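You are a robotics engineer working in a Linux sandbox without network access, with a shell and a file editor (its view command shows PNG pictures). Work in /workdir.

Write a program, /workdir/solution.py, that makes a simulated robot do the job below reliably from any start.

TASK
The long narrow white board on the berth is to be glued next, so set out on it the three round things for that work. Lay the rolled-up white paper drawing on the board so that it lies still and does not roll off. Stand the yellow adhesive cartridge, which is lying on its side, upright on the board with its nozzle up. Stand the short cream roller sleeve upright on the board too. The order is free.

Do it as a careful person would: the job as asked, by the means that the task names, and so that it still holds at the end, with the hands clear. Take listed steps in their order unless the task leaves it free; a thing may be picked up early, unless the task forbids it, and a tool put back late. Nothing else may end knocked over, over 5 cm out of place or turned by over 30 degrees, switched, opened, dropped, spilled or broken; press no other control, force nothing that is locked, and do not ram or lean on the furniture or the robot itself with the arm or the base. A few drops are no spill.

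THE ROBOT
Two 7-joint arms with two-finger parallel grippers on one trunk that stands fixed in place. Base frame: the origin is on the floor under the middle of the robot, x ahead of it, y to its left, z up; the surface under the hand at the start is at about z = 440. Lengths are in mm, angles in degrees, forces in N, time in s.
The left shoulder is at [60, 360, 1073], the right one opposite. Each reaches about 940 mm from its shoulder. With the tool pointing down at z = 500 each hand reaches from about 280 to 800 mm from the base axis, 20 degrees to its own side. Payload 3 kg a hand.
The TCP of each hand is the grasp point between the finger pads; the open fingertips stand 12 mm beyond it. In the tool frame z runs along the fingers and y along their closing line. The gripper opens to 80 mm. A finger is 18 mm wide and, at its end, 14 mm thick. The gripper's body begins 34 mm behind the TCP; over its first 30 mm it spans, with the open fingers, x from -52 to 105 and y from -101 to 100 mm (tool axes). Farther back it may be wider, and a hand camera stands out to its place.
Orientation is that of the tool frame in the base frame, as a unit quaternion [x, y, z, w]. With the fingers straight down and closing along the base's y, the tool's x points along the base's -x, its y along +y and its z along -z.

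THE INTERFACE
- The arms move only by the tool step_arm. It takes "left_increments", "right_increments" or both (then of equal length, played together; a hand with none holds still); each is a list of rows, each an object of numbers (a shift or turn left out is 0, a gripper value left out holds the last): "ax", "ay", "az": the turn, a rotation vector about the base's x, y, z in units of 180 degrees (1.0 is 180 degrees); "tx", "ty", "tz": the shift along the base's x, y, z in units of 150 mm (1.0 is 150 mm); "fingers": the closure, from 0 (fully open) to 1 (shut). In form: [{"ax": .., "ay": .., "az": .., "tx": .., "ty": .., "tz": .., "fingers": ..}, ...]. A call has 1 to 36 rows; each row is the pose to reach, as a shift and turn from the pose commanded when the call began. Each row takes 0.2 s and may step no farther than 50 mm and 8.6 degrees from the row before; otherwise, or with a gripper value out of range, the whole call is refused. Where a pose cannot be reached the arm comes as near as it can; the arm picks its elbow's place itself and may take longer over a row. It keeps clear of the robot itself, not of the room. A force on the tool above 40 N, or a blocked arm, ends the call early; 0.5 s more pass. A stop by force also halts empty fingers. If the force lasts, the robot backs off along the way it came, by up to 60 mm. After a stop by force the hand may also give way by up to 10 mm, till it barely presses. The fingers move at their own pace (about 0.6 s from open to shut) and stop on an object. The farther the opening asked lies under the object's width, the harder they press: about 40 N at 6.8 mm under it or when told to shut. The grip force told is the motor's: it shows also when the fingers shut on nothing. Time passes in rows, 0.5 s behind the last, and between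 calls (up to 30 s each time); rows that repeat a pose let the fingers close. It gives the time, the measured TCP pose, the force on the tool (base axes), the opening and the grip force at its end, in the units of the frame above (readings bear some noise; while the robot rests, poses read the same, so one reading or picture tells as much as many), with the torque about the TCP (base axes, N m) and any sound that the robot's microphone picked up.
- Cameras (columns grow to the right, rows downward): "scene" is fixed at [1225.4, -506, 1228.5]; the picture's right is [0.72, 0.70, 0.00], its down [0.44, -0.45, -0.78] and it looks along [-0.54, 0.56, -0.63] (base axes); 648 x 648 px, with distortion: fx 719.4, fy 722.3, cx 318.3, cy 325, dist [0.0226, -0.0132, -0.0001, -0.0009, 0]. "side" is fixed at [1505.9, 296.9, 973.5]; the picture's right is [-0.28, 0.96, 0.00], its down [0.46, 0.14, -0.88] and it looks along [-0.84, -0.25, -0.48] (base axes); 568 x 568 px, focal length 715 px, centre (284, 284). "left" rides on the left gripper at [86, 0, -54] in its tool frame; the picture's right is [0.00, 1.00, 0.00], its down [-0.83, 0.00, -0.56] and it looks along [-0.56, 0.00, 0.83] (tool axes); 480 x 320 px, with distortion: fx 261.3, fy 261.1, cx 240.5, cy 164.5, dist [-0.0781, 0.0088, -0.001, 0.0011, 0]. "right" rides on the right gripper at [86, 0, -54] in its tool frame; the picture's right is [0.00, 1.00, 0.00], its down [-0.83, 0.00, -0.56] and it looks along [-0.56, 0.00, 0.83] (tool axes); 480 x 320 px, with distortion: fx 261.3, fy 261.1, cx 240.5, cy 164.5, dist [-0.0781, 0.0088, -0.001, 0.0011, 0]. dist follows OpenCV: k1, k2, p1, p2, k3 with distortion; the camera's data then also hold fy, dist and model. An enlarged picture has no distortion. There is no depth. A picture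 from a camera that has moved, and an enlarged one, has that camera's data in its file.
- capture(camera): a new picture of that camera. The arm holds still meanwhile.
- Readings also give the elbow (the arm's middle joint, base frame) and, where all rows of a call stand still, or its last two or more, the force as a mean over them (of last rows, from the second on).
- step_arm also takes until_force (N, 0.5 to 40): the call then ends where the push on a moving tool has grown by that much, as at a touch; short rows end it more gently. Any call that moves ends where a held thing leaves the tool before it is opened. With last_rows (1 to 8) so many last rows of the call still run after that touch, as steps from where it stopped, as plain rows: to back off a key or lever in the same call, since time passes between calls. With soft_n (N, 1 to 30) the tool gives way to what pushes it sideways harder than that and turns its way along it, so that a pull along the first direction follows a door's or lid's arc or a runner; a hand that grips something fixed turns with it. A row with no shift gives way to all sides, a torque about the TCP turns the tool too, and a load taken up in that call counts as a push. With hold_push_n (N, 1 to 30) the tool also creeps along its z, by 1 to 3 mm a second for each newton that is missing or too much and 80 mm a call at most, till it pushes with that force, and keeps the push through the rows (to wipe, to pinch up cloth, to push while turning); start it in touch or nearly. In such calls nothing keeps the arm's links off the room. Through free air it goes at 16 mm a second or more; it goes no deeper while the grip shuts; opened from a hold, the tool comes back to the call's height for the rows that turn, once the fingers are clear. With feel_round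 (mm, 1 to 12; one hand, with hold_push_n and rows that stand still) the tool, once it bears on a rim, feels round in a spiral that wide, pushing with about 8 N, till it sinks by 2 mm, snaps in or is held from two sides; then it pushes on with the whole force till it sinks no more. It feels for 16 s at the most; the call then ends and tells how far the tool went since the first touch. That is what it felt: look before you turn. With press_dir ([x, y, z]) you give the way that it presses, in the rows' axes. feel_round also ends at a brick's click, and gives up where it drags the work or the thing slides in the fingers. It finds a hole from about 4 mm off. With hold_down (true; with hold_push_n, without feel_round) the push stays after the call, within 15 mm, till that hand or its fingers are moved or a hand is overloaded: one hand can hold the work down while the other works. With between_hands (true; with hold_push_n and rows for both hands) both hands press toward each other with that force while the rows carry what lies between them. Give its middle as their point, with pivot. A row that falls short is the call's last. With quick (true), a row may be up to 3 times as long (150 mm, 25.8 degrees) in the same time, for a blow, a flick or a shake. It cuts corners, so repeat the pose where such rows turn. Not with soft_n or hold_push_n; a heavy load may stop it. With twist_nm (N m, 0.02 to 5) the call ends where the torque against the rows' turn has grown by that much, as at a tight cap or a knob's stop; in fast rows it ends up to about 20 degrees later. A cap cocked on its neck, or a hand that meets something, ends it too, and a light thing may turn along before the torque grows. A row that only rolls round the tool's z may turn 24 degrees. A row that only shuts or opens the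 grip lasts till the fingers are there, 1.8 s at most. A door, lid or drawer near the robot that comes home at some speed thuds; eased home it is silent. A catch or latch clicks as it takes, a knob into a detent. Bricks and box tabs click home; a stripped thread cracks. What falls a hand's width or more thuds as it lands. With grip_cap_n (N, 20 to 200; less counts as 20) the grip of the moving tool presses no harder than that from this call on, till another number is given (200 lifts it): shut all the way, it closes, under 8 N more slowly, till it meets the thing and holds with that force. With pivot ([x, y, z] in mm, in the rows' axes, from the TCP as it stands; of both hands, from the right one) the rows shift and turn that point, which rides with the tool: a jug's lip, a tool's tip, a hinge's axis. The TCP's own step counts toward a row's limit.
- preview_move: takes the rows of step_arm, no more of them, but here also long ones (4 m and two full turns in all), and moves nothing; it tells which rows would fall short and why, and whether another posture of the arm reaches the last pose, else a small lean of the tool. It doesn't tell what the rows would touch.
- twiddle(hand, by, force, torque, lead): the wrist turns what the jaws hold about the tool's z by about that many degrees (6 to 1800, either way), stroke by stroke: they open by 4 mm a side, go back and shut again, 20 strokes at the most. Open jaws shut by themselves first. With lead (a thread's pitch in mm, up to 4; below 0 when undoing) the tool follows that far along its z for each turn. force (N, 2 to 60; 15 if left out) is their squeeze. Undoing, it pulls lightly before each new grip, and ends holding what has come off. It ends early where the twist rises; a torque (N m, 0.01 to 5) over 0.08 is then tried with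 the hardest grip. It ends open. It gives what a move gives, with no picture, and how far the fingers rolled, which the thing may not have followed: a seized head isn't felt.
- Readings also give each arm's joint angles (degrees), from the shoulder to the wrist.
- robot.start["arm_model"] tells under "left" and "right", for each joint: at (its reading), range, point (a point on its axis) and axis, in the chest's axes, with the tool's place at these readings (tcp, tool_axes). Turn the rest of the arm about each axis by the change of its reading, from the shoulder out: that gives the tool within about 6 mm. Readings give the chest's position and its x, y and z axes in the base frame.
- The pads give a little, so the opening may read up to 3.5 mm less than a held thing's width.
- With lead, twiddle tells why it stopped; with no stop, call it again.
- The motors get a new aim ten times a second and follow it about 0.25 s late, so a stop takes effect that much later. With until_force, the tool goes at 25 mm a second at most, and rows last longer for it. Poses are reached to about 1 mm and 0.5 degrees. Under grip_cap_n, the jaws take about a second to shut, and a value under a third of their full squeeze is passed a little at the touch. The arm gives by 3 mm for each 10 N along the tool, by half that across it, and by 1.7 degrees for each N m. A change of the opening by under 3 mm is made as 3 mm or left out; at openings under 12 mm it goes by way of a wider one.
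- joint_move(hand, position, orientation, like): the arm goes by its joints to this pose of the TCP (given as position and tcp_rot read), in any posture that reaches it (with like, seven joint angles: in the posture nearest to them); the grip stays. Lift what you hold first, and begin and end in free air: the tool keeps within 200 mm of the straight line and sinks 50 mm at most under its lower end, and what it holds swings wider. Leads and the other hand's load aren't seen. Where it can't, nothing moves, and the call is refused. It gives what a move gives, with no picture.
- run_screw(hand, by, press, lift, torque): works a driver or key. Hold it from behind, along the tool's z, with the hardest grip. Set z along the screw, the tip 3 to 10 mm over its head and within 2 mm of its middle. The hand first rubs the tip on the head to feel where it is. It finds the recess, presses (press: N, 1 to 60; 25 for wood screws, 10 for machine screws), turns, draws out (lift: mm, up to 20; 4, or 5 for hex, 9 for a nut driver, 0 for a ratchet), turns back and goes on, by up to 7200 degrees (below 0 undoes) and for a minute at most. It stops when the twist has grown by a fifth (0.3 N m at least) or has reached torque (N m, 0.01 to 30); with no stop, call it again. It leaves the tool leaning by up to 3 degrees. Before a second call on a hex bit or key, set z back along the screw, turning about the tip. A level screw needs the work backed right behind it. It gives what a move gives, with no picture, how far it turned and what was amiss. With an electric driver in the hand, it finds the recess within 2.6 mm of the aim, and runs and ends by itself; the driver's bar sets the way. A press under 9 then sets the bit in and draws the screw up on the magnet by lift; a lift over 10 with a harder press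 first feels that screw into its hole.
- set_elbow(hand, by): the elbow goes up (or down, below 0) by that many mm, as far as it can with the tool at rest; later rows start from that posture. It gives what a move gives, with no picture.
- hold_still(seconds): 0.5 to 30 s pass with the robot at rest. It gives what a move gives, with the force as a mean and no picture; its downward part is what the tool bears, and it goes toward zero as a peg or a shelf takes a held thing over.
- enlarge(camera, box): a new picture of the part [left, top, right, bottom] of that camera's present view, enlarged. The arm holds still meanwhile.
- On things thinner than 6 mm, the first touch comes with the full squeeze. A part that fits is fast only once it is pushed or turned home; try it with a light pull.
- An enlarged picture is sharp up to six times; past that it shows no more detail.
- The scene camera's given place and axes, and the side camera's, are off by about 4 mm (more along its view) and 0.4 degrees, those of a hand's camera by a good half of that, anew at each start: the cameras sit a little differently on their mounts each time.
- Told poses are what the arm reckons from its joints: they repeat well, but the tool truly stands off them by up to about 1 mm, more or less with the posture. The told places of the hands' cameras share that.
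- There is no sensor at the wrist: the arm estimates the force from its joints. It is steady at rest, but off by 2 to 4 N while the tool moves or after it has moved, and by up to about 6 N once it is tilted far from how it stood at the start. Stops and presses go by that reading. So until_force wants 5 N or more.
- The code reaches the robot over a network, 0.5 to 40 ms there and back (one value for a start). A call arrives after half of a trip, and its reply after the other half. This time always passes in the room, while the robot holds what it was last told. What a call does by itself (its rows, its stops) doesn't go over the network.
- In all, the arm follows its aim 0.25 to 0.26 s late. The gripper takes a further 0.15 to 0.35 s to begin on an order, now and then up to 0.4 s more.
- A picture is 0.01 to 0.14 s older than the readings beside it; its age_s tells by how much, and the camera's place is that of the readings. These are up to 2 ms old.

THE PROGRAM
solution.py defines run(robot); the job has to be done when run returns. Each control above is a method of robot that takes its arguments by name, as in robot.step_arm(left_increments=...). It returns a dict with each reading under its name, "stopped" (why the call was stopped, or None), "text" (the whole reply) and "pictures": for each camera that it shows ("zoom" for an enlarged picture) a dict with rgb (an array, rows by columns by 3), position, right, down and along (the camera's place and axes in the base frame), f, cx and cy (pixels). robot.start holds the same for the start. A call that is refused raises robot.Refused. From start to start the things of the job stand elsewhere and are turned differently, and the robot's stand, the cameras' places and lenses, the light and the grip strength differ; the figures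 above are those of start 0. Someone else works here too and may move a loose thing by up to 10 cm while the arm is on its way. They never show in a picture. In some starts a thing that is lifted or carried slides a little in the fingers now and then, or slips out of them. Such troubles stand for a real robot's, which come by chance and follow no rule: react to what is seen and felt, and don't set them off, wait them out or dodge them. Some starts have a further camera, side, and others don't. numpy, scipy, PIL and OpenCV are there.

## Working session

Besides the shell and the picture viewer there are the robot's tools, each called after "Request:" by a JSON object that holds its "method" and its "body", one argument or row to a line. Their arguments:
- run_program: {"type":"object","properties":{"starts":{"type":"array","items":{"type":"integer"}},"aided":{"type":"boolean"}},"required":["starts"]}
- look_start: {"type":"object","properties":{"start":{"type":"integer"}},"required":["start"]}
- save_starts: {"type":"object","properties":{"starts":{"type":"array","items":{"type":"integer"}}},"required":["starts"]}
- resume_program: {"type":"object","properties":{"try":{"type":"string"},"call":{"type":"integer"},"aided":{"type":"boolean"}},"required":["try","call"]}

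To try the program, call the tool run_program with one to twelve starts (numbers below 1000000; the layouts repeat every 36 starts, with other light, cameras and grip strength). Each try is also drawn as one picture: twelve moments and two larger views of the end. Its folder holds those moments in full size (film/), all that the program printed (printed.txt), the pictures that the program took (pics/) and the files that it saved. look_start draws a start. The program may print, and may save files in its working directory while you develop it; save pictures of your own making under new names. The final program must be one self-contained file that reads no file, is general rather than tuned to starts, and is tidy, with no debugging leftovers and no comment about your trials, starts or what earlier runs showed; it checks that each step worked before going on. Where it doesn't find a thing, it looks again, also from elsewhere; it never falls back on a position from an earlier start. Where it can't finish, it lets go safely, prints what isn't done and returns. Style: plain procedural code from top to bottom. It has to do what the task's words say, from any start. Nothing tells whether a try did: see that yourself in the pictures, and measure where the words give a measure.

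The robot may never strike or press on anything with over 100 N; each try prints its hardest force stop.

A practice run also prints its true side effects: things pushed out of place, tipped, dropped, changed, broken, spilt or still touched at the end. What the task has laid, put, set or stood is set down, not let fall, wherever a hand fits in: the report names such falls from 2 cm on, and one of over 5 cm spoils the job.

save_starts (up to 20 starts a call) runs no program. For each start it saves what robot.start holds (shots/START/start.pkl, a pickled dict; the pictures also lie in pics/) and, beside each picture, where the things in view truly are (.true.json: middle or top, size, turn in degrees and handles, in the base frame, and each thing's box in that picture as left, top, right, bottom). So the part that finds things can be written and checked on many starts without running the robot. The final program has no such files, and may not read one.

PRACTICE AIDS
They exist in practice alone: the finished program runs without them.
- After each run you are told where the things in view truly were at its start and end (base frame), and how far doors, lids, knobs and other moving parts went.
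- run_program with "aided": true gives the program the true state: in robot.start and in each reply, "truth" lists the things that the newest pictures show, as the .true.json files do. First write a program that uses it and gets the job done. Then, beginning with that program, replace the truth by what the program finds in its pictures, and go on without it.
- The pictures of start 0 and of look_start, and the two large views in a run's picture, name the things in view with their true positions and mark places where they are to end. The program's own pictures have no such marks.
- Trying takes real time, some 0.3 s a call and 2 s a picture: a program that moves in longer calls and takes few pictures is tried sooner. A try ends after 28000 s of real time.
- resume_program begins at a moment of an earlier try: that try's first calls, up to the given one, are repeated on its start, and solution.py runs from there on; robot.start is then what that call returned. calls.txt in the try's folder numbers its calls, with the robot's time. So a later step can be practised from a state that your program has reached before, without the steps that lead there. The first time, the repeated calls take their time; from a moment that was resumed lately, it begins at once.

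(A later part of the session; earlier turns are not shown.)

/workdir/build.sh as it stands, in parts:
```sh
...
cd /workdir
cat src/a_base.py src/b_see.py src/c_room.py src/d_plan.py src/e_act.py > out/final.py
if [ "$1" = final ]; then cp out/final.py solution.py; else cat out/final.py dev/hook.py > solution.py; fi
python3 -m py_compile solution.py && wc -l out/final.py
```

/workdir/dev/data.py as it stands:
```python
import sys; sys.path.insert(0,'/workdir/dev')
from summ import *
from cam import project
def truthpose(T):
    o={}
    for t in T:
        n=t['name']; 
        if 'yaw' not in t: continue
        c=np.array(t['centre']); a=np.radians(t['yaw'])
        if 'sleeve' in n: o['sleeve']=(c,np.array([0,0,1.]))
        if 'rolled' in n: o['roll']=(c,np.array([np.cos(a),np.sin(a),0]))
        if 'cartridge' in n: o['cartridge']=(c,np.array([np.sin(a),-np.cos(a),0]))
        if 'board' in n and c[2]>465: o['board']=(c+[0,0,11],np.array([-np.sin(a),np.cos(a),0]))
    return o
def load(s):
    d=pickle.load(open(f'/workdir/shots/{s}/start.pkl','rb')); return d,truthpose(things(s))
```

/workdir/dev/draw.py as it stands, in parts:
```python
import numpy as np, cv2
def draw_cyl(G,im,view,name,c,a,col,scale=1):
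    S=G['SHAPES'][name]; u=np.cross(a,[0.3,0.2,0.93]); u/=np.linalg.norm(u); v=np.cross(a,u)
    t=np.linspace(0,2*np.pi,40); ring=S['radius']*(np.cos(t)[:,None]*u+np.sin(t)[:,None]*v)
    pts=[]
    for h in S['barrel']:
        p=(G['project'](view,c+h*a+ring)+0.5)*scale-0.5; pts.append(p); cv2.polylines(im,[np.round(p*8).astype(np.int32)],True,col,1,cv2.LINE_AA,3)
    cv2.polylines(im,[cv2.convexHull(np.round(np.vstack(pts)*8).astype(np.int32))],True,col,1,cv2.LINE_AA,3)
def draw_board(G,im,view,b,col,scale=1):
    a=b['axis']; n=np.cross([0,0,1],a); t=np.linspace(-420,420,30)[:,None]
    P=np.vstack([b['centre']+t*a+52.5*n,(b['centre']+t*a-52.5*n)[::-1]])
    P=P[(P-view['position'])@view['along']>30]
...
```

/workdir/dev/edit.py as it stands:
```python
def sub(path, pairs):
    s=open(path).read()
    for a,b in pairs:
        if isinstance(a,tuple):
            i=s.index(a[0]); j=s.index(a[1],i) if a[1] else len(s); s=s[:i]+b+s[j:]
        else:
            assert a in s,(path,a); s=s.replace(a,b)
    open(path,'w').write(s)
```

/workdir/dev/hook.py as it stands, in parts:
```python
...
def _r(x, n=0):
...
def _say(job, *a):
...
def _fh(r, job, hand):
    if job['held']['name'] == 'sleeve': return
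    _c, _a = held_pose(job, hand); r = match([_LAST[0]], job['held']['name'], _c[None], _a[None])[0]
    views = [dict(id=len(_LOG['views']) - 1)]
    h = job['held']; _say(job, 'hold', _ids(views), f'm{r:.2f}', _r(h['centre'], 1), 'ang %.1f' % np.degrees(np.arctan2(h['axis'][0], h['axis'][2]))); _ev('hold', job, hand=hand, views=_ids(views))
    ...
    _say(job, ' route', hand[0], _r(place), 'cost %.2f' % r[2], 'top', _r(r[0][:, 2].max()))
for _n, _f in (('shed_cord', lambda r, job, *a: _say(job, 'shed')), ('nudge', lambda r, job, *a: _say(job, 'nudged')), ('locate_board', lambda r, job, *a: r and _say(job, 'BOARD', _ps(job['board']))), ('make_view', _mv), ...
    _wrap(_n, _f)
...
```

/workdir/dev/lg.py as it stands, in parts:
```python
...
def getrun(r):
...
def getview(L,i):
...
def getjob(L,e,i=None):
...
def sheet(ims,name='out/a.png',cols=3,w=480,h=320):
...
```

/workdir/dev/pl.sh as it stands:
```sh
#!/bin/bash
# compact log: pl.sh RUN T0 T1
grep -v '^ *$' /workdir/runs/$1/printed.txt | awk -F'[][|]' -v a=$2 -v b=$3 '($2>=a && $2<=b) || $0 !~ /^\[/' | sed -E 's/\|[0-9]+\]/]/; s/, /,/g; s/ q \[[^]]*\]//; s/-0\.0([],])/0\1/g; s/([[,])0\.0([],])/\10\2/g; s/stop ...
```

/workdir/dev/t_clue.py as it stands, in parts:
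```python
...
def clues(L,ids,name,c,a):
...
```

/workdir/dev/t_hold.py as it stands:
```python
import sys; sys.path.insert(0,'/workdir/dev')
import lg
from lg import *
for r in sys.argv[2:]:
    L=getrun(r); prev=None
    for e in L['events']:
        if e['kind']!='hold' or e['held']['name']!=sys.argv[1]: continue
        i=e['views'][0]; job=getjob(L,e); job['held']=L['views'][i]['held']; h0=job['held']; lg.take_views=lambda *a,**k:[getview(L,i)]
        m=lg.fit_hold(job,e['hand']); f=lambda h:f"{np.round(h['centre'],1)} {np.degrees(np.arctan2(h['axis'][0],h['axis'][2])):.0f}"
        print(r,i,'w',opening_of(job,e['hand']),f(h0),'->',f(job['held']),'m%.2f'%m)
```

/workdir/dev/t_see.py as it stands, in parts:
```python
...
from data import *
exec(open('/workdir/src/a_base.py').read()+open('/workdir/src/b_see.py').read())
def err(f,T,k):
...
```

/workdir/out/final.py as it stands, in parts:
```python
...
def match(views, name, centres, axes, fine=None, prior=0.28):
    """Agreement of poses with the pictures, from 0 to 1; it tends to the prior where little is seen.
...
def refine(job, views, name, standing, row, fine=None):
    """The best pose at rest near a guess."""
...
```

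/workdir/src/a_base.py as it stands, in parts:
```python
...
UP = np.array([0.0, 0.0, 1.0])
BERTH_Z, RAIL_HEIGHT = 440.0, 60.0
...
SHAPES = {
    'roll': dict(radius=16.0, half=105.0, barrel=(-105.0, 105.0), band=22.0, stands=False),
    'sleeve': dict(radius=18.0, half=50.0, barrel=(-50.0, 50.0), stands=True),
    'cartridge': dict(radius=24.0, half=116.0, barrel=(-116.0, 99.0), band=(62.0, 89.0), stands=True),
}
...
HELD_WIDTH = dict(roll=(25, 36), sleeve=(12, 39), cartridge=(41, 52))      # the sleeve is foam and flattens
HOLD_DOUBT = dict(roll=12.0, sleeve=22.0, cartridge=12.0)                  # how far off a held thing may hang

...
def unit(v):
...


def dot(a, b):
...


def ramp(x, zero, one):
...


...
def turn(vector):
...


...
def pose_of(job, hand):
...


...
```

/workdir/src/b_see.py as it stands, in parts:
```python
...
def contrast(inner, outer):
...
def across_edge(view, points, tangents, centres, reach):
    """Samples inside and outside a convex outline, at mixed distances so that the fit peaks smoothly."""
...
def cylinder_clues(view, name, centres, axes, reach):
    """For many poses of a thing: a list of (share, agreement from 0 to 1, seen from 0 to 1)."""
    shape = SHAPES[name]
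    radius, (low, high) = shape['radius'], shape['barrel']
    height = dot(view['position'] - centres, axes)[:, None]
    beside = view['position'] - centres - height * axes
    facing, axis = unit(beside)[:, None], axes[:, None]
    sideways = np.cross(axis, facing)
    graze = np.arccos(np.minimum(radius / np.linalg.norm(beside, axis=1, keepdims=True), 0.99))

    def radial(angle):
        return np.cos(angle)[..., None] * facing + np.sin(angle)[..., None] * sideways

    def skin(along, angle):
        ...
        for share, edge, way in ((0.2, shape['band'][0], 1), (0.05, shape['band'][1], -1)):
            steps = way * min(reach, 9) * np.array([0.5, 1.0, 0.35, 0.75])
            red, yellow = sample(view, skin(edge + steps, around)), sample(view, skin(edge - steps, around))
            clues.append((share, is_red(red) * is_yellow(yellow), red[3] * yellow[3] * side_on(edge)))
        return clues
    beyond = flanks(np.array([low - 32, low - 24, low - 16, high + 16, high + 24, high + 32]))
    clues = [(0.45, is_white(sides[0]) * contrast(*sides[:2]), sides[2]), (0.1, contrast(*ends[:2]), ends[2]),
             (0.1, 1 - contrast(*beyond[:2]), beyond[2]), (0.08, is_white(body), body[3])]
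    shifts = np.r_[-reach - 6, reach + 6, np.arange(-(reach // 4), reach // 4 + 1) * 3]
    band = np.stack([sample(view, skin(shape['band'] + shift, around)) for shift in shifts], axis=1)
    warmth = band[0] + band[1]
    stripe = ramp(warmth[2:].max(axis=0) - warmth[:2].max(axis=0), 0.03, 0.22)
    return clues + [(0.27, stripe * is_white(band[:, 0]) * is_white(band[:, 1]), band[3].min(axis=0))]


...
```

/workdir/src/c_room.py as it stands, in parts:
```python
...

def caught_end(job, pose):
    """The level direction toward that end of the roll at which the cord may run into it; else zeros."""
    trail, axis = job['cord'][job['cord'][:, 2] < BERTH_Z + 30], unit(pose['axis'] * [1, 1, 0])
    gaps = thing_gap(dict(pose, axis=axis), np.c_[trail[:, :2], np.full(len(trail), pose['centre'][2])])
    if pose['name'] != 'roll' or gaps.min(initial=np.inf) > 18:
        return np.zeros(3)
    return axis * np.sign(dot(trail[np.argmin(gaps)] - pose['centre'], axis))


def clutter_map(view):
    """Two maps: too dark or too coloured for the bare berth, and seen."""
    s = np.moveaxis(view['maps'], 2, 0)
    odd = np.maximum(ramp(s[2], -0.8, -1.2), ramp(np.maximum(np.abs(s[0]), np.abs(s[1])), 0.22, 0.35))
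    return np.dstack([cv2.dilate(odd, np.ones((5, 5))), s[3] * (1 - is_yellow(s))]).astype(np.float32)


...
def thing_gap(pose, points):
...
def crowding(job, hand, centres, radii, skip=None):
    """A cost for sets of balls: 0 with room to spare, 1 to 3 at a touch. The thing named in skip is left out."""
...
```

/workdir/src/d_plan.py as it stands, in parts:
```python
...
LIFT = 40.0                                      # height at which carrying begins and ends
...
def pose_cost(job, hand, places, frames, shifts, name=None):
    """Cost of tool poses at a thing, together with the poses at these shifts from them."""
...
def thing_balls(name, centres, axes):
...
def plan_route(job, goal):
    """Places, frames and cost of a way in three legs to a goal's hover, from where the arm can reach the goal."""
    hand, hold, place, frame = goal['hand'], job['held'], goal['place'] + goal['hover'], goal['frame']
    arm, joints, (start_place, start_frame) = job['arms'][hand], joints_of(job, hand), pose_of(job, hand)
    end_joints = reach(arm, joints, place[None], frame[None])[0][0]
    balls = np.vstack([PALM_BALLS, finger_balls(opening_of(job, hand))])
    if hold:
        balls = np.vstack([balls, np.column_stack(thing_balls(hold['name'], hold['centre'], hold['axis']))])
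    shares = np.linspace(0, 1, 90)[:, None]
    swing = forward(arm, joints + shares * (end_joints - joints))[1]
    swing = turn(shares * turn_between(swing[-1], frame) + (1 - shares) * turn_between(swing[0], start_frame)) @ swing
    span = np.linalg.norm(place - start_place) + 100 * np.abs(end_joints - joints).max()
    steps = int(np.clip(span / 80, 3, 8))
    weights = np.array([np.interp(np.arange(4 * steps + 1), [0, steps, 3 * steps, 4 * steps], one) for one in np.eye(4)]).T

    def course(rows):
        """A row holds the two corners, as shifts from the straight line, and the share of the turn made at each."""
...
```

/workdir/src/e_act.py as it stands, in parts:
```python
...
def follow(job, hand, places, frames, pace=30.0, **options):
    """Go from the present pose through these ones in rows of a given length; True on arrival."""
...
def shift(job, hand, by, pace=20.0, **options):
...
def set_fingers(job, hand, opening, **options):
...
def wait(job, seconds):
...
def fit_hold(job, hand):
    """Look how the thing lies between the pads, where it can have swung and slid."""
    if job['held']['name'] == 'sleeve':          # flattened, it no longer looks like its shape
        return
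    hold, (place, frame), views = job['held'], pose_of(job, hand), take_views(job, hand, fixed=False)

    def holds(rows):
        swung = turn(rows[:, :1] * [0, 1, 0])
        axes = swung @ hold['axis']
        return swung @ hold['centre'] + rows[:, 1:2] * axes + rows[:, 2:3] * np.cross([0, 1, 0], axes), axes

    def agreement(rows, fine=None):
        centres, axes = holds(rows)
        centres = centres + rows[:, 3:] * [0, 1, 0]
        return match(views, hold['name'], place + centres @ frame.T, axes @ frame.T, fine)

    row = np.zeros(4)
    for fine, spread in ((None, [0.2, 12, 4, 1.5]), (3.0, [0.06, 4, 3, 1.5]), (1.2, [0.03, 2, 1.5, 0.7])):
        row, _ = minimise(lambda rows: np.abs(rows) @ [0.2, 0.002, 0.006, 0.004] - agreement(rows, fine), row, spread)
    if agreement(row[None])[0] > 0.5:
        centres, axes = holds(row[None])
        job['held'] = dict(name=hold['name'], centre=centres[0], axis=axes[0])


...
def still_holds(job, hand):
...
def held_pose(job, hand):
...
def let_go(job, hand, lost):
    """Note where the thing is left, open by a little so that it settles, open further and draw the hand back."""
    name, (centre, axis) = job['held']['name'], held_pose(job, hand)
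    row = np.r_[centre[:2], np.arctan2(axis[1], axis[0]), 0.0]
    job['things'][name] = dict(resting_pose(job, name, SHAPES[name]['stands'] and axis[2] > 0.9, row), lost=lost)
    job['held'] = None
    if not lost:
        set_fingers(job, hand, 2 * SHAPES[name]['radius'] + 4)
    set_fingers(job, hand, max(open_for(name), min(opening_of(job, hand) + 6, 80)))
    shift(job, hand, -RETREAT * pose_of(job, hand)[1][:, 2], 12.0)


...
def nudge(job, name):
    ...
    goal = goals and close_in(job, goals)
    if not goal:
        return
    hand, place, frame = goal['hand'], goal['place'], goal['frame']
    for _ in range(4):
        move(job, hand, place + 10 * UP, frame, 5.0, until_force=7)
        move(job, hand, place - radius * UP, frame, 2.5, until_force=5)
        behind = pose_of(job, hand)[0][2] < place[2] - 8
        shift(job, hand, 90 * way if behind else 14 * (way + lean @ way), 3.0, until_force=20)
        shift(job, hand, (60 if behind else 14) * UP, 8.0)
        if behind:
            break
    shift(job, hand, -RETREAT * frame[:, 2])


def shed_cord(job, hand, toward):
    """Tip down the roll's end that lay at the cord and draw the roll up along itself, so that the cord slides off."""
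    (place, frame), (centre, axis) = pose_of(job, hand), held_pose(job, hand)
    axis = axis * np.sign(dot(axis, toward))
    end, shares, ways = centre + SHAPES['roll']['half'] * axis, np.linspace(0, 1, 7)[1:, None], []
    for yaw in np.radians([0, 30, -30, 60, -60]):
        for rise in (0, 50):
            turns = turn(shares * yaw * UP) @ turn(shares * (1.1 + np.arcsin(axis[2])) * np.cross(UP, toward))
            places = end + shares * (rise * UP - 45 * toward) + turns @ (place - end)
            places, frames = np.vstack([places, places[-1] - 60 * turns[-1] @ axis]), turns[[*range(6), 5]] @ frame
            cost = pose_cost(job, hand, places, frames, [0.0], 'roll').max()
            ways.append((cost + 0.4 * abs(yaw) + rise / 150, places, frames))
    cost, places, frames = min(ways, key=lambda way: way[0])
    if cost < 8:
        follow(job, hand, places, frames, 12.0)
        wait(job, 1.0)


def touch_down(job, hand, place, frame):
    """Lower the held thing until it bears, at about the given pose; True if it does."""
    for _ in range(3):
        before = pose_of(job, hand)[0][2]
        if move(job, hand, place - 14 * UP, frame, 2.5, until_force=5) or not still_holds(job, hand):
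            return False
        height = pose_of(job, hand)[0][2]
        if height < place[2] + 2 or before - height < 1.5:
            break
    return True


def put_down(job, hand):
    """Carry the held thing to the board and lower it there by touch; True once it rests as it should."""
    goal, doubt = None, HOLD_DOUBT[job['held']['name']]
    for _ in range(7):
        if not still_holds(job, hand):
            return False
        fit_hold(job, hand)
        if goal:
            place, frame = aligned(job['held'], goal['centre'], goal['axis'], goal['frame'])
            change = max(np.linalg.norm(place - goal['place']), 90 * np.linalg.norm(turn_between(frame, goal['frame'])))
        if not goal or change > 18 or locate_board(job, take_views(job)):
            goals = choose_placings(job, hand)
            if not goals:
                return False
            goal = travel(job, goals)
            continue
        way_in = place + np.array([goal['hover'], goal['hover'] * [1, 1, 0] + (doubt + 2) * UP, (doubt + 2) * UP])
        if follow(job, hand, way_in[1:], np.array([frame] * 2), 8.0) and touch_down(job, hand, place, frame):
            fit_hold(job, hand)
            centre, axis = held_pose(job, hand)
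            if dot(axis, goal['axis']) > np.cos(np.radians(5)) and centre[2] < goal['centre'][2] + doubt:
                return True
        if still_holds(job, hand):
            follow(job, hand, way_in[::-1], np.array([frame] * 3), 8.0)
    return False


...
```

```bash
cd /workdir && cat > dev/t_c4.py <<'EOF'
import sys; name=sys.argv[1]; sys.argv=sys.argv[:1]
exec(open('/workdir/dev/lg.py').read().split("if __name__")[0])
D=[]
for r in ['017_start72','017_start95','017_start80','017_start92','017_start87','016_start45','016_start53','016_start54','016_start40']:
    L=getrun(r); es=[e for e in L['events'] if e['kind']=='locate' and e['name']==name and len(e['views'])==1][:2]
    D.append((r,getjob(L,es[0]),[getview(L,e['views'][0]) for e in es],es[0]['things'][name]['row'],es[0]['things'][name]['standing']))
S=SHAPES[name]
def score(rad,b,half,show=False):
    S.update(radius=rad,band=b,barrel=(-half,half)); t=0
    for r,job,V,row,st in D:
        p=refine(job,V,name,st,row); p=refine(job,V,name,st,p['row'],2.0)
        m=match(V,name,p['centre'][None],p['axis'][None],2.0)[0]; t+=m
        if show: print(r,np.round(p['centre'],1),round(m,2),[np.round(refine(job,[v],name,st,refine(job,[v],name,st,row)['row'],3.0)['centre']).tolist() for v in V])
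    return t/len(D)
x=[S['radius'],S.get('band',0),S['half']]; print(score(*x,True))
for it in range(2):
  for k,ds in ((0,(-1.5,-1,-.5,.5)),(1,(-3,-1.5,1.5,3) if name=='roll' else ()),(2,(-3,-1.5,1.5))):
    c=[(score(*[v+d*(j==k) for j,v in enumerate(x)]),d) for d in (0,)+ds]; x[k]+=max(c)[1]; print(x,np.round([a for a,_ in c],3),flush=True)
print(score(*x,True))
EOF
python3 dev/t_c4.py roll > out/m1.txt & python3 dev/t_c4.py sleeve > out/m2.txt; wait; cat out/m1.txt out/m2.txt
```

```text
017_start72 [ 502.6 -194.7  456.1] 0.64 [[503.0, -196.0, 462.0], [504.0, -195.0, 456.0]]
017_start95 [ 465.2 -278.2  457.7] 0.66 [[465.0, -278.0, 458.0], [466.0, -277.0, 459.0]]
017_start80 [ 519.2 -388.5  462.3] 0.63 [[518.0, -389.0, 456.0], [519.0, -389.0, 462.0]]
017_start92 [ 507.6 -264.2  469.9] 0.66 [[509.0, -265.0, 468.0], [508.0, -265.0, 469.0]]
017_start87 [ 578.5 -252.2  464.4] 0.68 [[582.0, -252.0, 459.0], [581.0, -251.0, 461.0]]
016_start45 [ 267.6 -338.8  456. ] 0.57 [[267.0, -339.0, 456.0], [269.0, -339.0, 456.0]]
016_start53 [ 510.6 -145.1  464.3] 0.64 [[514.0, -143.0, 464.0], [513.0, -144.0, 463.0]]
016_start54 [ 511.3 -351.   466.4] 0.73 [[510.0, -349.0, 465.0], [512.0, -350.0, 466.0]]
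016_start40 [ 423.7 -392.5  458.7] 0.75 [[424.0, -393.0, 457.0], [424.0, -392.0, 460.0]]
0.6638262975285047
[14.5, 22.0, 105.0] [0.664 0.687 0.678 0.677 0.646]
[14.5, 22.0, 105.0] [0.687 0.675 0.682 0.683 0.678]
[14.5, 22.0, 105.0] [0.687 0.668 0.68  0.686]
[14.5, 22.0, 105.0] [0.687 0.658 0.672 0.683 0.678]
[14.5, 22.0, 105.0] [0.687 0.675 0.682 0.683 0.678]
[14.5, 22.0, 105.0] [0.687 0.668 0.68  0.686]
017_start72 [ 501.4 -193.9  463.6] 0.71 [[505.0, -196.0, 463.0], [506.0, -197.0, 457.0]]
017_start95 [ 463.9 -277.5  464.5] 0.69 [[464.0, -277.0, 464.0], [467.0, -280.0, 455.0]]
017_start80 [ 517.4 -387.2  469.7] 0.7 [[517.0, -387.0, 459.0], [518.0, -388.0, 467.0]]
017_start92 [ 509.2 -264.6  469.3] 0.71 [[510.0, -265.0, 469.0], [509.0, -265.0, 469.0]]
017_start87 [ 580.5 -251.1  464. ] 0.66 [[581.0, -251.0, 464.0], [580.0, -251.0, 465.0]]
016_start45 [ 265.2 -338.2  457.1] 0.6 [[264.0, -338.0, 455.0], [265.0, -338.0, 455.0]]
016_start53 [ 510.1 -145.3  468.9] 0.61 [[513.0, -144.0, 466.0], [510.0, -145.0, 465.0]]
016_start54 [ 510.7 -347.7  470.6] 0.74 [[511.0, -349.0, 467.0], [512.0, -349.0, 468.0]]
016_start40 [ 423.8 -391.4  463.4] 0.77 [[424.0, -393.0, 460.0], [425.0, -392.0, 462.0]]
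0.6870461595711792
017_start72 [ 679.8 -149.9  490. ] 0.55 [[680.0, -150.0, 490.0], [680.0, -150.0, 490.0]]
017_start95 [ 698.  -217.5  490. ] 0.54 [[700.0, -219.0, 490.0], [699.0, -218.0, 490.0]]
017_start80 [ 716.  -180.4  490. ] 0.7 [[714.0, -180.0, 490.0], [715.0, -181.0, 490.0]]
017_start92 [682.5 -74.3 490. ] 0.63 [[682.0, -74.0, 490.0], [678.0, -75.0, 490.0]]
017_start87 [ 746.7 -186.6  490. ] 0.67 [[745.0, -187.0, 490.0], [744.0, -187.0, 490.0]]
016_start45 [ 737.4 -238.4  490. ] 0.63 [[736.0, -238.0, 490.0], [737.0, -239.0, 490.0]]
016_start53 [679.2  55.3 490. ] 0.74 [[677.0, 56.0, 490.0], [678.0, 55.0, 490.0]]
016_start54 [731.6 -46.6 490. ] 0.76 [[731.0, -47.0, 490.0], [733.0, -47.0, 490.0]]
016_start40 [ 682.1 -178.7  490. ] 0.63 [[683.0, -178.0, 490.0], [682.0, -180.0, 490.0]]
0.6489766184423412
[16.5, 0, 50.0] [0.649 0.789 0.757 0.705 0.599]
[16.5, 0, 50.0] [0.789]
[16.5, 0, 48.5] [0.789 0.769 0.79  0.761]
[16.5, 0, 48.5] [0.79  0.709 0.749 0.783 0.771]
[16.5, 0, 48.5] [0.79]
[16.5, 0, 48.5] [0.79  0.738 0.769 0.789]
017_start72 [ 675.1 -149.7  490. ] 0.71 [[675.0, -150.0, 490.0], [674.0, -150.0, 490.0]]
017_start95 [ 694.7 -218.2  490. ] 0.71 [[696.0, -218.0, 490.0], [694.0, -219.0, 490.0]]
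017_start80 [ 713.7 -180.4  490. ] 0.85 [[714.0, -181.0, 490.0], [713.0, -181.0, 490.0]]
017_start92 [683.7 -74.3 490. ] 0.61 [[684.0, -73.0, 490.0], [680.0, -74.0, 490.0]]
017_start87 [ 743.9 -187.1  490. ] 0.86 [[745.0, -188.0, 490.0], [743.0, -187.0, 490.0]]
016_start45 [ 734.9 -238.8  490. ] 0.81 [[736.0, -239.0, 490.0], [735.0, -239.0, 490.0]]
016_start53 [676.4  55.6 490. ] 0.91 [[678.0, 56.0, 490.0], [676.0, 55.0, 490.0]]
016_start54 [730.7 -47.2 490. ] 0.84 [[731.0, -48.0, 490.0], [730.0, -47.0, 490.0]]
016_start40 [ 679.2 -178.6  490. ] 0.81 [[680.0, -178.0, 490.0], [678.0, -180.0, 490.0]]
0.7903708923480609
```

```bash
cd /workdir && cat > /tmp/e2.py <<'EOF'
import sys; sys.path.insert(0,'/workdir/dev')
from edit import sub
sub('src/a_base.py',[("'cartridge': dict(radius=24.0, half=116.0, barrel=(-116.0, 99.0), band=(62.0, 89.0), stands=True),",
"'cartridge': dict(radius=23.5, half=116.0, barrel=(-116.0, 98.0), band=(59.5, 89.0), stands=True),")])
sub('src/b_see.py',[("""    radius, (low, high) = shape['radius'], shape['barrel']
""","""    radius, low, high = shape['radius'] - 1.2, shape['barrel'][0] + 1.2, shape['barrel'][1] - 1.2      # blur slims it
""")])
sub('src/e_act.py',[("set_fingers(job, hand, 2 * SHAPES[name]['radius'] + 4)","set_fingers(job, hand, 2 * SHAPES[name]['radius'] + 5)")])
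EOF
python3 /tmp/e2.py; cat dev/t_survey.py; python3 dev/t_hold.py roll 017_start72 017_start80 017_start87 017_start92 017_start95 016_start40 016_start45 016_start53 016_start54 2>&1 | tail -30
```

```text
import sys; sys.path.insert(0,'/workdir/dev')
from lg import *
from t_see import err
import t_room
ims=[]
for p in sorted(glob.glob('runs/'+sys.argv[1]+'_*'),key=lambda p:int(p.split('start')[1])):
    L=getrun(os.path.basename(p)); T=truth(L); st=[e for e in L['events'] if e['kind']=='stock']
    for e in st[:2]:
        c=e['cord']; cs='none'
        if c is not None and len(c):
            b=dict(centre=T['board'][0],axis=T['board'][1]); al,ac=on_board(b,c); o=np.argsort(ac)
            cs=' '.join('%4.0f/%3.0f'%(np.interp(y,ac[o],al[o]),np.interp(y,ac[o],c[o,2])) for y in (-150,0,100))
        print(f"{L['s']:3d}",err(e['board'],T,'board'),*['| '+err(e['things'].get(k),T,k) for k in SHAPES],cs)
    e=st[-1]; job=getjob(L,e); map_room(job,[getview(L,i) for i in e['views']]); im=t_room.hmap(job); cv2.putText(im,str(L['s']),(5,20),0,0.6,(0,0,0),2); ims.append(im)
sheet(ims,cols=3,w=480,h=292)
Traceback (most recent call last):
  File "/workdir/dev/t_hold.py", line 10, in <module>
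    print(r,i,'w',opening_of(job,e['hand']),f(h0),'->',f(job['held']),'m%.2f'%m)
                                                                      ~~~~~~~^~
TypeError: must be real number, not NoneType
```

```bash
cd /workdir && cat > dev/t_hold.py <<'EOF'
import sys; sys.path.insert(0,'/workdir/dev')
import lg
from lg import *
ims=[]
for r in sys.argv[2:]:
    L=getrun(r); prev=None
    for e in L['events']:
        if e['kind']!='hold' or e['held']['name']!=sys.argv[1]: continue
        i=e['views'][0]; job=getjob(L,e); job['held']=h0=prev or L['views'][i]['held']; v=getview(L,i); lg.take_views=lambda *a,**k:[v]
        lg.fit_hold(job,e['hand']); prev=job['held']; c,a=held_pose(job,e['hand']); m=match([v],sys.argv[1],c[None],a[None],1.2)[0]
        f=lambda h:f"{np.round(h['centre']).astype(int)[::2]} {np.degrees(np.arctan2(h['axis'][0],h['axis'][2])):.0f}"
        im=v['rgb'].copy(); draw.draw_cyl(vars(lg),im,v,sys.argv[1],c,a,(0,255,0)); im=im[:,100:380].copy()
        cv2.putText(im,f"{L['s']}:{i} m{m:.2f}"+(' kept' if job['held'] is h0 else ''),(3,22),0,0.8,(255,0,0),2); cv2.putText(im,f(job['held']),(3,50),0,0.8,(255,0,0),2); ims.append(im)
sheet(ims,cols=9,w=168,h=192)
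EOF
python3 dev/t_hold.py roll 017_start72 017_start80 017_start87 017_start92 017_start95 016_start40 016_start45 016_start53 016_start54 011_start0 011_start13 011_start43
```

```text
(no output)
```

View /workdir/out/a.png

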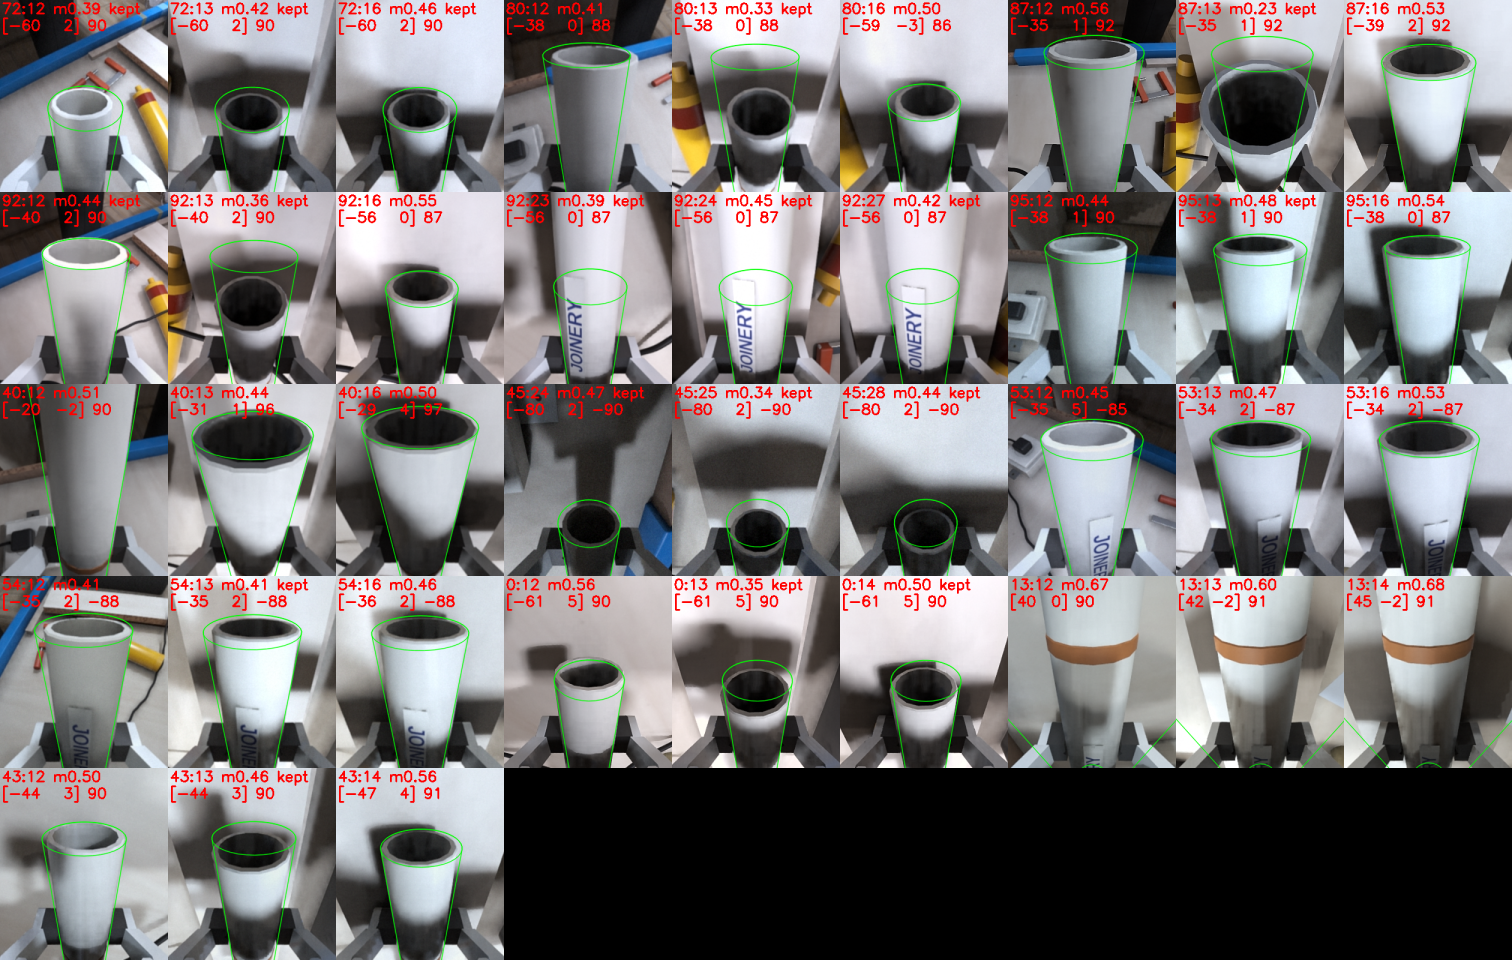

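```bash
cd /workdir && cat > /tmp/e3.py <<'EOF'
import sys; sys.path.insert(0,'/workdir/dev')
from edit import sub
sub('src/b_see.py',[("""    shifts = np.r_[-reach - 6, reach + 6,""","""    rim, end = np.radians(np.arange(0, 360, 20))[None], np.sign(height) * high
    mouth = across_edge(view, skin(end, rim), radial(rim + np.pi / 2), centres + end * axes, reach)
    close = ramp(np.linalg.norm(beside, axis=1, keepdims=True), 100, 80)          # as when it is in the hand
    clues.append((0.4, contrast(*mouth[:2]), close * ramp(np.abs(height) - high, 0, 15) * mouth[2]))
    shifts = np.r_[-reach - 6, reach + 6,""")])
sub('src/e_act.py',[("((None, [0.2, 12, 4, 1.5]),","((None, [0.25, 15, 4, 1.5]),"),("np.abs(rows) @ [0.2, 0.002, 0.006, 0.004]","np.abs(rows) @ [0.15, 0.0015, 0.005, 0.004]")])
EOF
python3 /tmp/e3.py; sed -i 's/job\[.held.\]=h0=prev or/job["held"]=h0=(prev if L["views"][i]["held"]["centre"][0]*(prev or dict(centre=[0]))["centre"][0]>0 else None) or/' dev/t_hold.py; python3 dev/t_hold.py roll 017_start72 017_start80 017_start87 017_start92 017_start95 016_start40 016_start45 016_start53 016_start54 011_start0 011_start13 011_start43;  dev/pl.sh 017_start92 84 130 130 | grep -v 'route\|loc \(cart\|slee\)\|BOARD\|stock' | head -22
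```

```text
[84] send r 23 [425,120,542] z [0,0,-1.0] e0 w 29.5 g 20 F [0,0,-1] 
[84] hold [13] m0.35 [-40.0,0,2.0] ang 90.0
[88] send r 12 [496,123,516] z [0,0.0,-1.0] e1 w 29.5 g 21 F [-2,-1,2] 
[90] send r 12 [496,125,507] z [0,0,-1.0] e19 w 29.5 g 21 F [-1,0,1] STOP7: force
[91] send r 8 [496,125,507] z [0,0,-1.0] e19 w 29.5 g 20 F [-2,0,1] STOP3: force
[91] hold [16] m0.54 [-57.4,0,1.7] ang 89.2
[93] send r 3 [495,125,507] z [0,0,-1.0] e1 w 36.7 g 0 F [-1,1,0] 
[95] send r 3 [495,124,506] z [0,0,-1.0] e0 w 53.7 g 0 F [-1,1,0] 
[96] send r 6 [496,124,577] z [0,0,-1.0] e1 w 53.7 g 0 F [-1,1,-1] 
[99] loc roll v17 _ [405,-64,456] ax[-0.72,0.69,0] m0.64 
[99] grasps roll [('r',1.82,[79,0,16],[-0.1,0.1,-1.0],[-0.7,0.7,0.2]),('r',1.94,[-79,0,16],[-0.1,0.1,-1.0],[0.7,-0.7,-0.2])]
[113] send r 10 [478,-136,586] z [-0.1,0.1,-1.0] e1 w 53.7 g 0 F [0,1,0] 
[113] loc roll v21 _ [407,-64,456] ax[-0.71,0.7,0] m0.62 
[114] send r 6 [472,-128,517] z [-0.1,0.1,-1.0] e1 w 53.7 g 0 F [0,0,-1] 
[114] loc roll v22 _ [403,-61,456] ax[-0.72,0.69,0] m0.65 
[118] send r 13 [460,-118,458] z [-0.1,0.1,-1.0] e1 w 53.7 g 0 F [0,2,1] 
[120] send r 3 [461,-117,459] z [-0.1,0.1,-1.0] e1 w 29.7 g 18 F [0,1,1] 
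[122] send r 6 [461,-118,498] z [-0.1,0.1,-1.0] e1 w 29.7 g 19 F [0,2,0] 
[122] hold [23] m0.52 [75.5,0,21.2] ang 77.7
[122] placings [(0.24,-110,[0.2,0,-1.0],[1.0,0.1,0.2]),(4.15,-240,[-0.2,0,-1.0],[-1.0,-0.1,0.2])]
[129] send r 21 [401,45,557] z [0,0,-1.0] e1 w 29.5 g 19 F [-1,0,-1] 
All three are set out.
```

View /workdir/out/a.png

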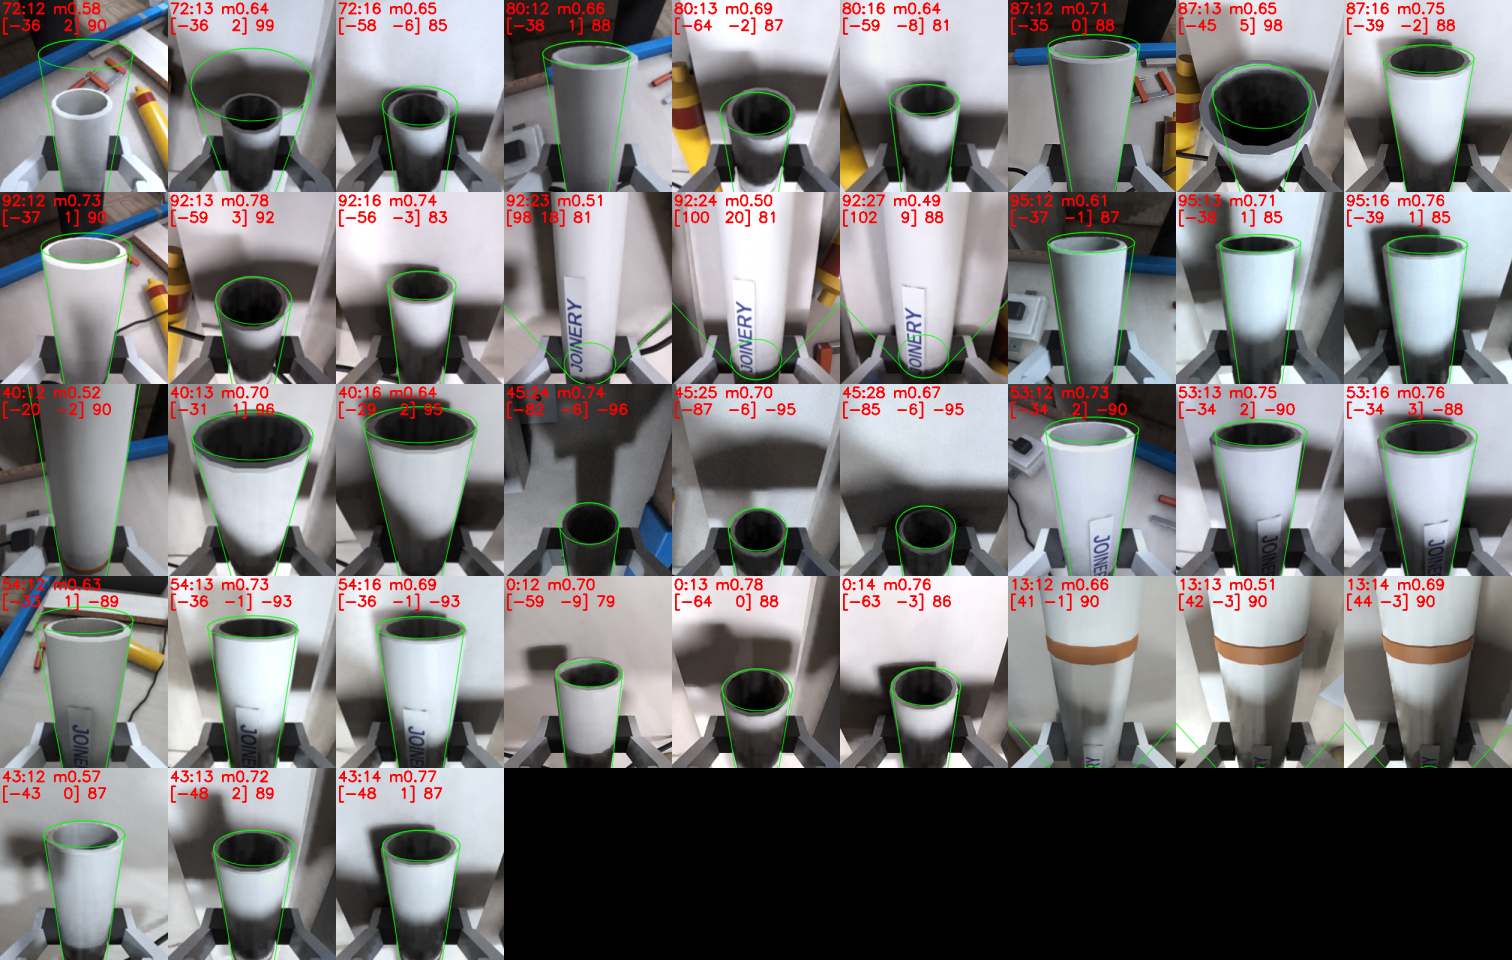

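```bash
cd /workdir && cat > /tmp/e4.py <<'EOF'
import sys; sys.path.insert(0,'/workdir/dev')
from edit import sub
sub('src/b_see.py',[(("    rim, end = np.radians(np.arange(0, 360, 20))","    shifts = np.r_[-reach - 6"),"")])
sub('src/a_base.py',[("HOLD_DOUBT = dict(roll=12.0,","HOLD_DOUBT = dict(roll=16.0,")])
sub('src/c_room.py',[(("def caught_end(job, pose):","def clutter_map"),'''def cord_crossing(job, centre, axis):
    """The point at which the cord on the berth may be caught in the roll, and its way there, from the plug; or None."""
    trail = job['cord'][job['cord'][:, 2] < BERTH_Z + 30] * [1, 1, 0] + centre[2] * UP
    gaps = thing_gap(dict(name='roll', centre=centre, axis=unit(axis * [1, 1, 0])), trail)
    if gaps.min(initial=np.inf) > 18:
        return None
    nearest, half = np.argmin(gaps), SHAPES['roll']['half']
    before, after = trail[np.clip([nearest - 25, nearest + 15], 0, len(trail) - 1)]
    return centre + np.clip(dot(trail[nearest] - centre, axis), -half, half) * axis, unit(after - before)


''')])
sub('src/d_plan.py',[("""        balls = np.vstack([balls, np.column_stack(thing_balls(hold['name'], hold['centre'], hold['axis']))])
""","""        middles, radii = thing_balls(hold['name'], hold['centre'], hold['axis'])
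        balls = np.vstack([balls, np.c_[middles, radii + 0.08 * np.linalg.norm(middles, axis=1)]])      # it may droop
""")])
sub('src/e_act.py',[
("((None, [0.25, 15, 4, 1.5]),","((None, [0.2, 12, 4, 1.5]),"),("np.abs(rows) @ [0.15, 0.0015, 0.005, 0.004]","np.abs(rows) @ [0.2, 0.002, 0.006, 0.004]"),
('''    """Look how the thing lies between the pads, where it can have swung and slid."""
    if job['held']['name'] == 'sleeve':          # flattened, it no longer looks like its shape
        return
''','''    """Look how the heavy cartridge lies between the pads, where it can have swung and slid.

    The light things need no look: they right themselves when they are set down.
    """
    if job['held']['name'] != 'cartridge':
        return
'''),
(("def shed_cord(job, hand, toward):","def touch_down"),'''def shed_cord(job, hand, caught, way):
    """Lift the roll off the cord: point that end down at the plug and draw the roll away, so that the cord slides off."""
    (place, frame), (centre, axis) = pose_of(job, hand), held_pose(job, hand)
    axis = axis * np.sign(dot(caught - place, axis) + 1e-6)
    beyond, toward = SHAPES['roll']['half'] - dot(caught - centre, axis), unit(axis * [1, 1, 0])
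    yaw = np.arctan2(np.cross(way, toward)[2], -dot(way, toward))
    shares, drawn = np.minimum(np.arange(1, 13)[:, None] / 8, 1), np.maximum(np.arange(-7, 5)[:, None] / 4, 0)
    ways = []
    for miss in np.minimum([0.15, 0.5, 0.9], abs(yaw)):
        for tilt, climb in ((0.7, 0.5), (0.7, 0.9), (1.0, 0.9)):
            tipping = np.minimum(2 * shares, 1) * (tilt + np.arcsin(axis[2])) * np.cross(UP, toward)
            turns = turn(shares * (yaw - np.sign(yaw) * miss) * UP) @ turn(tipping)
            path = (caught + np.minimum(3 * shares, 1) * (beyond * np.sin(tilt) + 20) * UP
                    + drawn * (beyond + 125) * (np.cos(climb) * way + np.sin(climb) * UP))
            places, frames = path + turns @ (place - caught), turns @ frame
            cost = (pose_cost(job, hand, places, frames, [0.0], 'roll')
                    + crowding(job, hand, *thing_balls('roll', path + turns @ (centre - caught), turns @ axis)))
            ways.append((cost.mean() + 0.5 * cost[3:].max() + miss + 0.5 * (tilt + climb), places, frames))
    cost, places, frames = min(ways, key=lambda way: way[0])
    if cost < np.inf:
        follow(job, hand, places, frames, 14.0)
        wait(job, 1.0)
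    shift(job, hand, LIFT * UP * (pose_of(job, hand)[0][2] < place[2] + LIFT), 8.0)


'''),
("""    centre, axis = held_pose(job, hand)
    toward = caught_end(job, dict(name=name, centre=centre, axis=axis))
    shift(job, hand, LIFT * UP, 8.0)
    if toward.any() and still_holds(job, hand):
        shed_cord(job, hand, toward)
""","""    crossing = name == 'roll' and cord_crossing(job, *held_pose(job, hand))
    if not (crossing and shed_cord(job, hand, *crossing)):
        shift(job, hand, LIFT * UP, 8.0)
"""),
("""    if cost < np.inf:
        follow(job, hand, places, frames, 14.0)
        wait(job, 1.0)
    shift(job, hand, LIFT * UP * (pose_of(job, hand)[0][2] < place[2] + LIFT), 8.0)
""","""    if cost == np.inf:
        return False
    follow(job, hand, places, frames, 14.0)
    wait(job, 1.0)
    return True
"""),
('''    """Lift the roll off the cord: point that end down at the plug and draw the roll away, so that the cord slides off."""
''','''    """Lift the roll so that a caught cord slides off: point that end down at the plug and draw the roll away.

    False if there is no room for it.
    """
'''),
("""        shift(job, hand, 90 * way if behind else 14 * (way + lean @ way), 3.0, until_force=20)
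""","""        if behind:
            shift(job, hand, 90 * way, 3.0, until_force=20)
        else:
            shift(job, hand, 2.5 * frame[:, 2], 2.5)
            shift(job, hand, 14 * (way + lean @ way), 3.0)
"""),
])
sub('dev/hook.py',[("if job['held']['name'] == 'sleeve': return","if job['held']['name'] != 'cartridge': return"),("_say(job, 'shed')","_say(job, 'shed', r, _r(a[1]), _r(a[2], 2))")])
EOF
python3 /tmp/e4.py && ./build.sh && cat dev/mock.py
```

```text
1468 out/final.py
"""Kinematic mock: real survey (room maps), true things of any layout, no pictures."""
import sys; sys.path.insert(0,'/workdir/dev')
import os; os.environ['OPENBLAS_NUM_THREADS']='1'
import lg
from lg import *
G=vars(lg)
SURVEYS={(650,186):['009_start0','009_start17'],(700,136):['009_start7','009_start43','009_start11','009_start9'],(399,591):['009_start13'],(700,186):['009_start14'],(650,136):['009_start32','009_start34']}
class Robot:
    Refused=KeyboardInterrupt
    def __init__(s,job,boxes): s.job=job; s.gaps={}; s.boxes=boxes; s.rows=0; s.thing=None; s.margin=99; s.start=dict(pictures={}); s.short=0
    def hold_still(s,**k): return s.job['reading']
    def step_arm(s,**k):
        job=s.job; hand='left' if 'left_increments' in k else 'right'; arm=job['arms'][hand]; r=dict(job['reading']); r['stopped']=None
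        p0,F0=pose_of(job,hand); q=joints_of(job,hand)[None]
        for row in k[hand+'_increments']:
            p=p0+150*np.array([row[c] for c in('tx','ty','tz')]); F=turn(np.pi*np.array([row[c] for c in('ax','ay','az')]))@F0
            for _ in range(5): q,e=joint_step(arm,q,p,F); q=np.clip(q,*arm['range'].T)
            s.short=max(s.short,e[0]); s.margin=min(s.margin,np.degrees(np.minimum(q-arm['range'][:,0],arm['range'][:,1]-q).min()))
            tp,tF,_,_=forward(arm,q); s.rows+=1
            if 'fingers' in row: r[hand+'_gripper_width']=max(80*(1-row['fingers']),2*SHAPES[s.thing]['radius']-2 if s.thing else 0)
            r[hand+'_position']=tp[0].tolist(); r[hand+'_tcp_rot']=Rotation.from_matrix(tF[0]).as_quat().tolist(); r[hand+'_joint angles']=np.degrees(q[0]).tolist()
            j=dict(job,reading=r); c,R=whole_arm_balls(j,hand)
            if job['held']:
                hc,ha=held_pose(j,hand); tc,tR=thing_balls(job['held']['name'],hc,ha)
                if (ground_gap(job['board'],tc)-tR).min()>20 or on_board(job['board'],hc)[1]>-40: c,R=np.vstack([c,tc]),np.r_[R,tR]
            g=dict(cord=(np.linalg.norm(c[:,None]-job['cord'],axis=2).min(1)-R-3).min())
            for n,t in job['things'].items():
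                if n!=s.thing: g['things']=min(g.get('things',999),(thing_gap(t,c)-R).min())
            al,ac=on_board(s.tb,c)
            for n,(a0,a1,c0,c1,z) in s.boxes.items(): g[n]=(box_gap(np.abs(al-(a0+a1)/2)-(a1-a0)/2,np.abs(ac-(c0+c1)/2)-(c1-c0)/2,c[:,2]-z)-R).min()
            for n,v in g.items():
                if v<s.gaps.get(n,(999,))[0]: s.gaps[n]=(v,(s.thing or 'P')[0]+('+' if job['held'] else '-')+(f'{np.round(tp[0]).astype(int).tolist()}' if v<3 else ''))
            if k.get('until_force')==5 and job['held'] and hc[2]<=goal_centres(job,s.thing,0.)[2]+0.5: r['stopped']='touch'; break
        return r
def trial(s,verbose=False,mod=None):
    T=load(s)[1]; bc=tuple(np.round(T['board'][0][:2]).astype(int)); key=bc if bc in SURVEYS else (bc[0],136)
    own=[n for n in SURVEYS[key] if n.endswith(f'start{s}')]
    L=getrun(own[0] if own else SURVEYS[key][s%len(SURVEYS[key])]); e=[e for e in L['events'] if e['kind']=='stock'][-1]
    job=getjob(L,e); job['reading']=L['end']; job.update({'failed grasps':[],'camera shifts':{}}); job['reading']=dict(job['reading'],left_grip_force=9,right_grip_force=9)
    b=job['board']=dict(job['board']); b['axis']=b['axis']*np.sign(b['axis']@b['centre'])
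    map_room(job,[getview(L,i) for i in e['views']])
    d=np.r_[np.array(bc)-key,0]; b['centre']=b['centre']+d; job['cord']=job['cord']+d
    for g in('cord grid','clutter grid'): job[g]=np.roll(job[g],int(d[1]/10),axis=1)
    def tp(k): c,a=T[k]; return resting_pose(job,k,k=='sleeve',np.r_[c[:2],np.arctan2(a[1],a[0]),0.])
    job['things']={k:tp(k) for k in SHAPES}
    if mod: mod(job)
    R=job['robot']=Robot(job,dict(crate=(-385,-15,122,400,565),rail=(-515,-485,-540,500,500),clamp=(-420,-310,-250,-90,460),socket=(-390,-290,-665,-565,503))); R.tb=dict(centre=T['board'][0],axis=T['board'][1])
    G['take_views']=lambda *a,**k:[]; G['locate']=lambda job,name,views:job['things'].get(name); G['fit_hold']=lambda *a:1; G['locate_board']=lambda *a:False
    out=[]; t0=time.time()
    def spy(n,f):
        o=G.setdefault('_o_'+n,G[n])
        def g(*a,**k): r=o(*a,**k); f(r,*a); return r
        G[n]=g
    rd=lambda v:np.round(v,1).tolist()
    spy('plan_route',lambda r,job,goal:out.append(f'r{r[2]:.1f}'))
    spy('choose_grasps',lambda r,job,name:out.append(f"| {name[0].upper()} {r[0]['hand'][0]}{r[0]['cost']:.1f}"+(f" h{rd(r[0]['hold']['centre'])} z{rd(r[0]['frame'][:,2])} x{rd(r[0]['frame'][:,0])}" if verbose else '') if r else f'| {name} none'))
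    spy('choose_placings',lambda r,job,hand:out.append(f"@{on_board(job['board'],r[0]['centre'])[0]:.0f} {r[0]['cost']:.1f}"+(f" z{rd(r[0]['frame'][:,2])} x{rd(r[0]['frame'][:,0])}" if verbose else '') if r else '@none'))
    spy('shed_cord',lambda r,*a:out.append(f"shed{r:.1f}z{rd(pose_of(job,a[1])[1][:,2])}"))
    def nd(r,job,name):
        out.append('NUDGE'); p=job['things'][name]; w=unit(np.cross(UP,p['axis'])); w*=np.sign(w@b['axis']); job['things'][name]=resting_pose(job,name,False,p['row']+np.r_[85*w[:2],0,0])
    spy('nudge',nd)
    for name in job['things']: weigh_up(job,name)
    for name in SHAPES:
        for _ in range(3):
            if name in job['things'] and not is_set_out(job,name): R.thing=name; G['set_out'](job,name,_+1)
    R.thing=None
    for h in HANDS: park(job,h)
    print(f'{s:2d}',''.join('Y' if is_set_out(job,k) else 'n' for k in SHAPES),*out,'||',*[f'{k[:4]}{v[0]:.0f}{v[1]}' for k,v in R.gaps.items() if v[0]<25],f'mg{R.margin:.0f} sh{R.short:.0f} rows{R.rows} {time.time()-t0:.0f}s',flush=True)
    return job
if __name__=='__main__':
    for s in sys.argv[2:]: trial(int(s),sys.argv[1]=='v')
```

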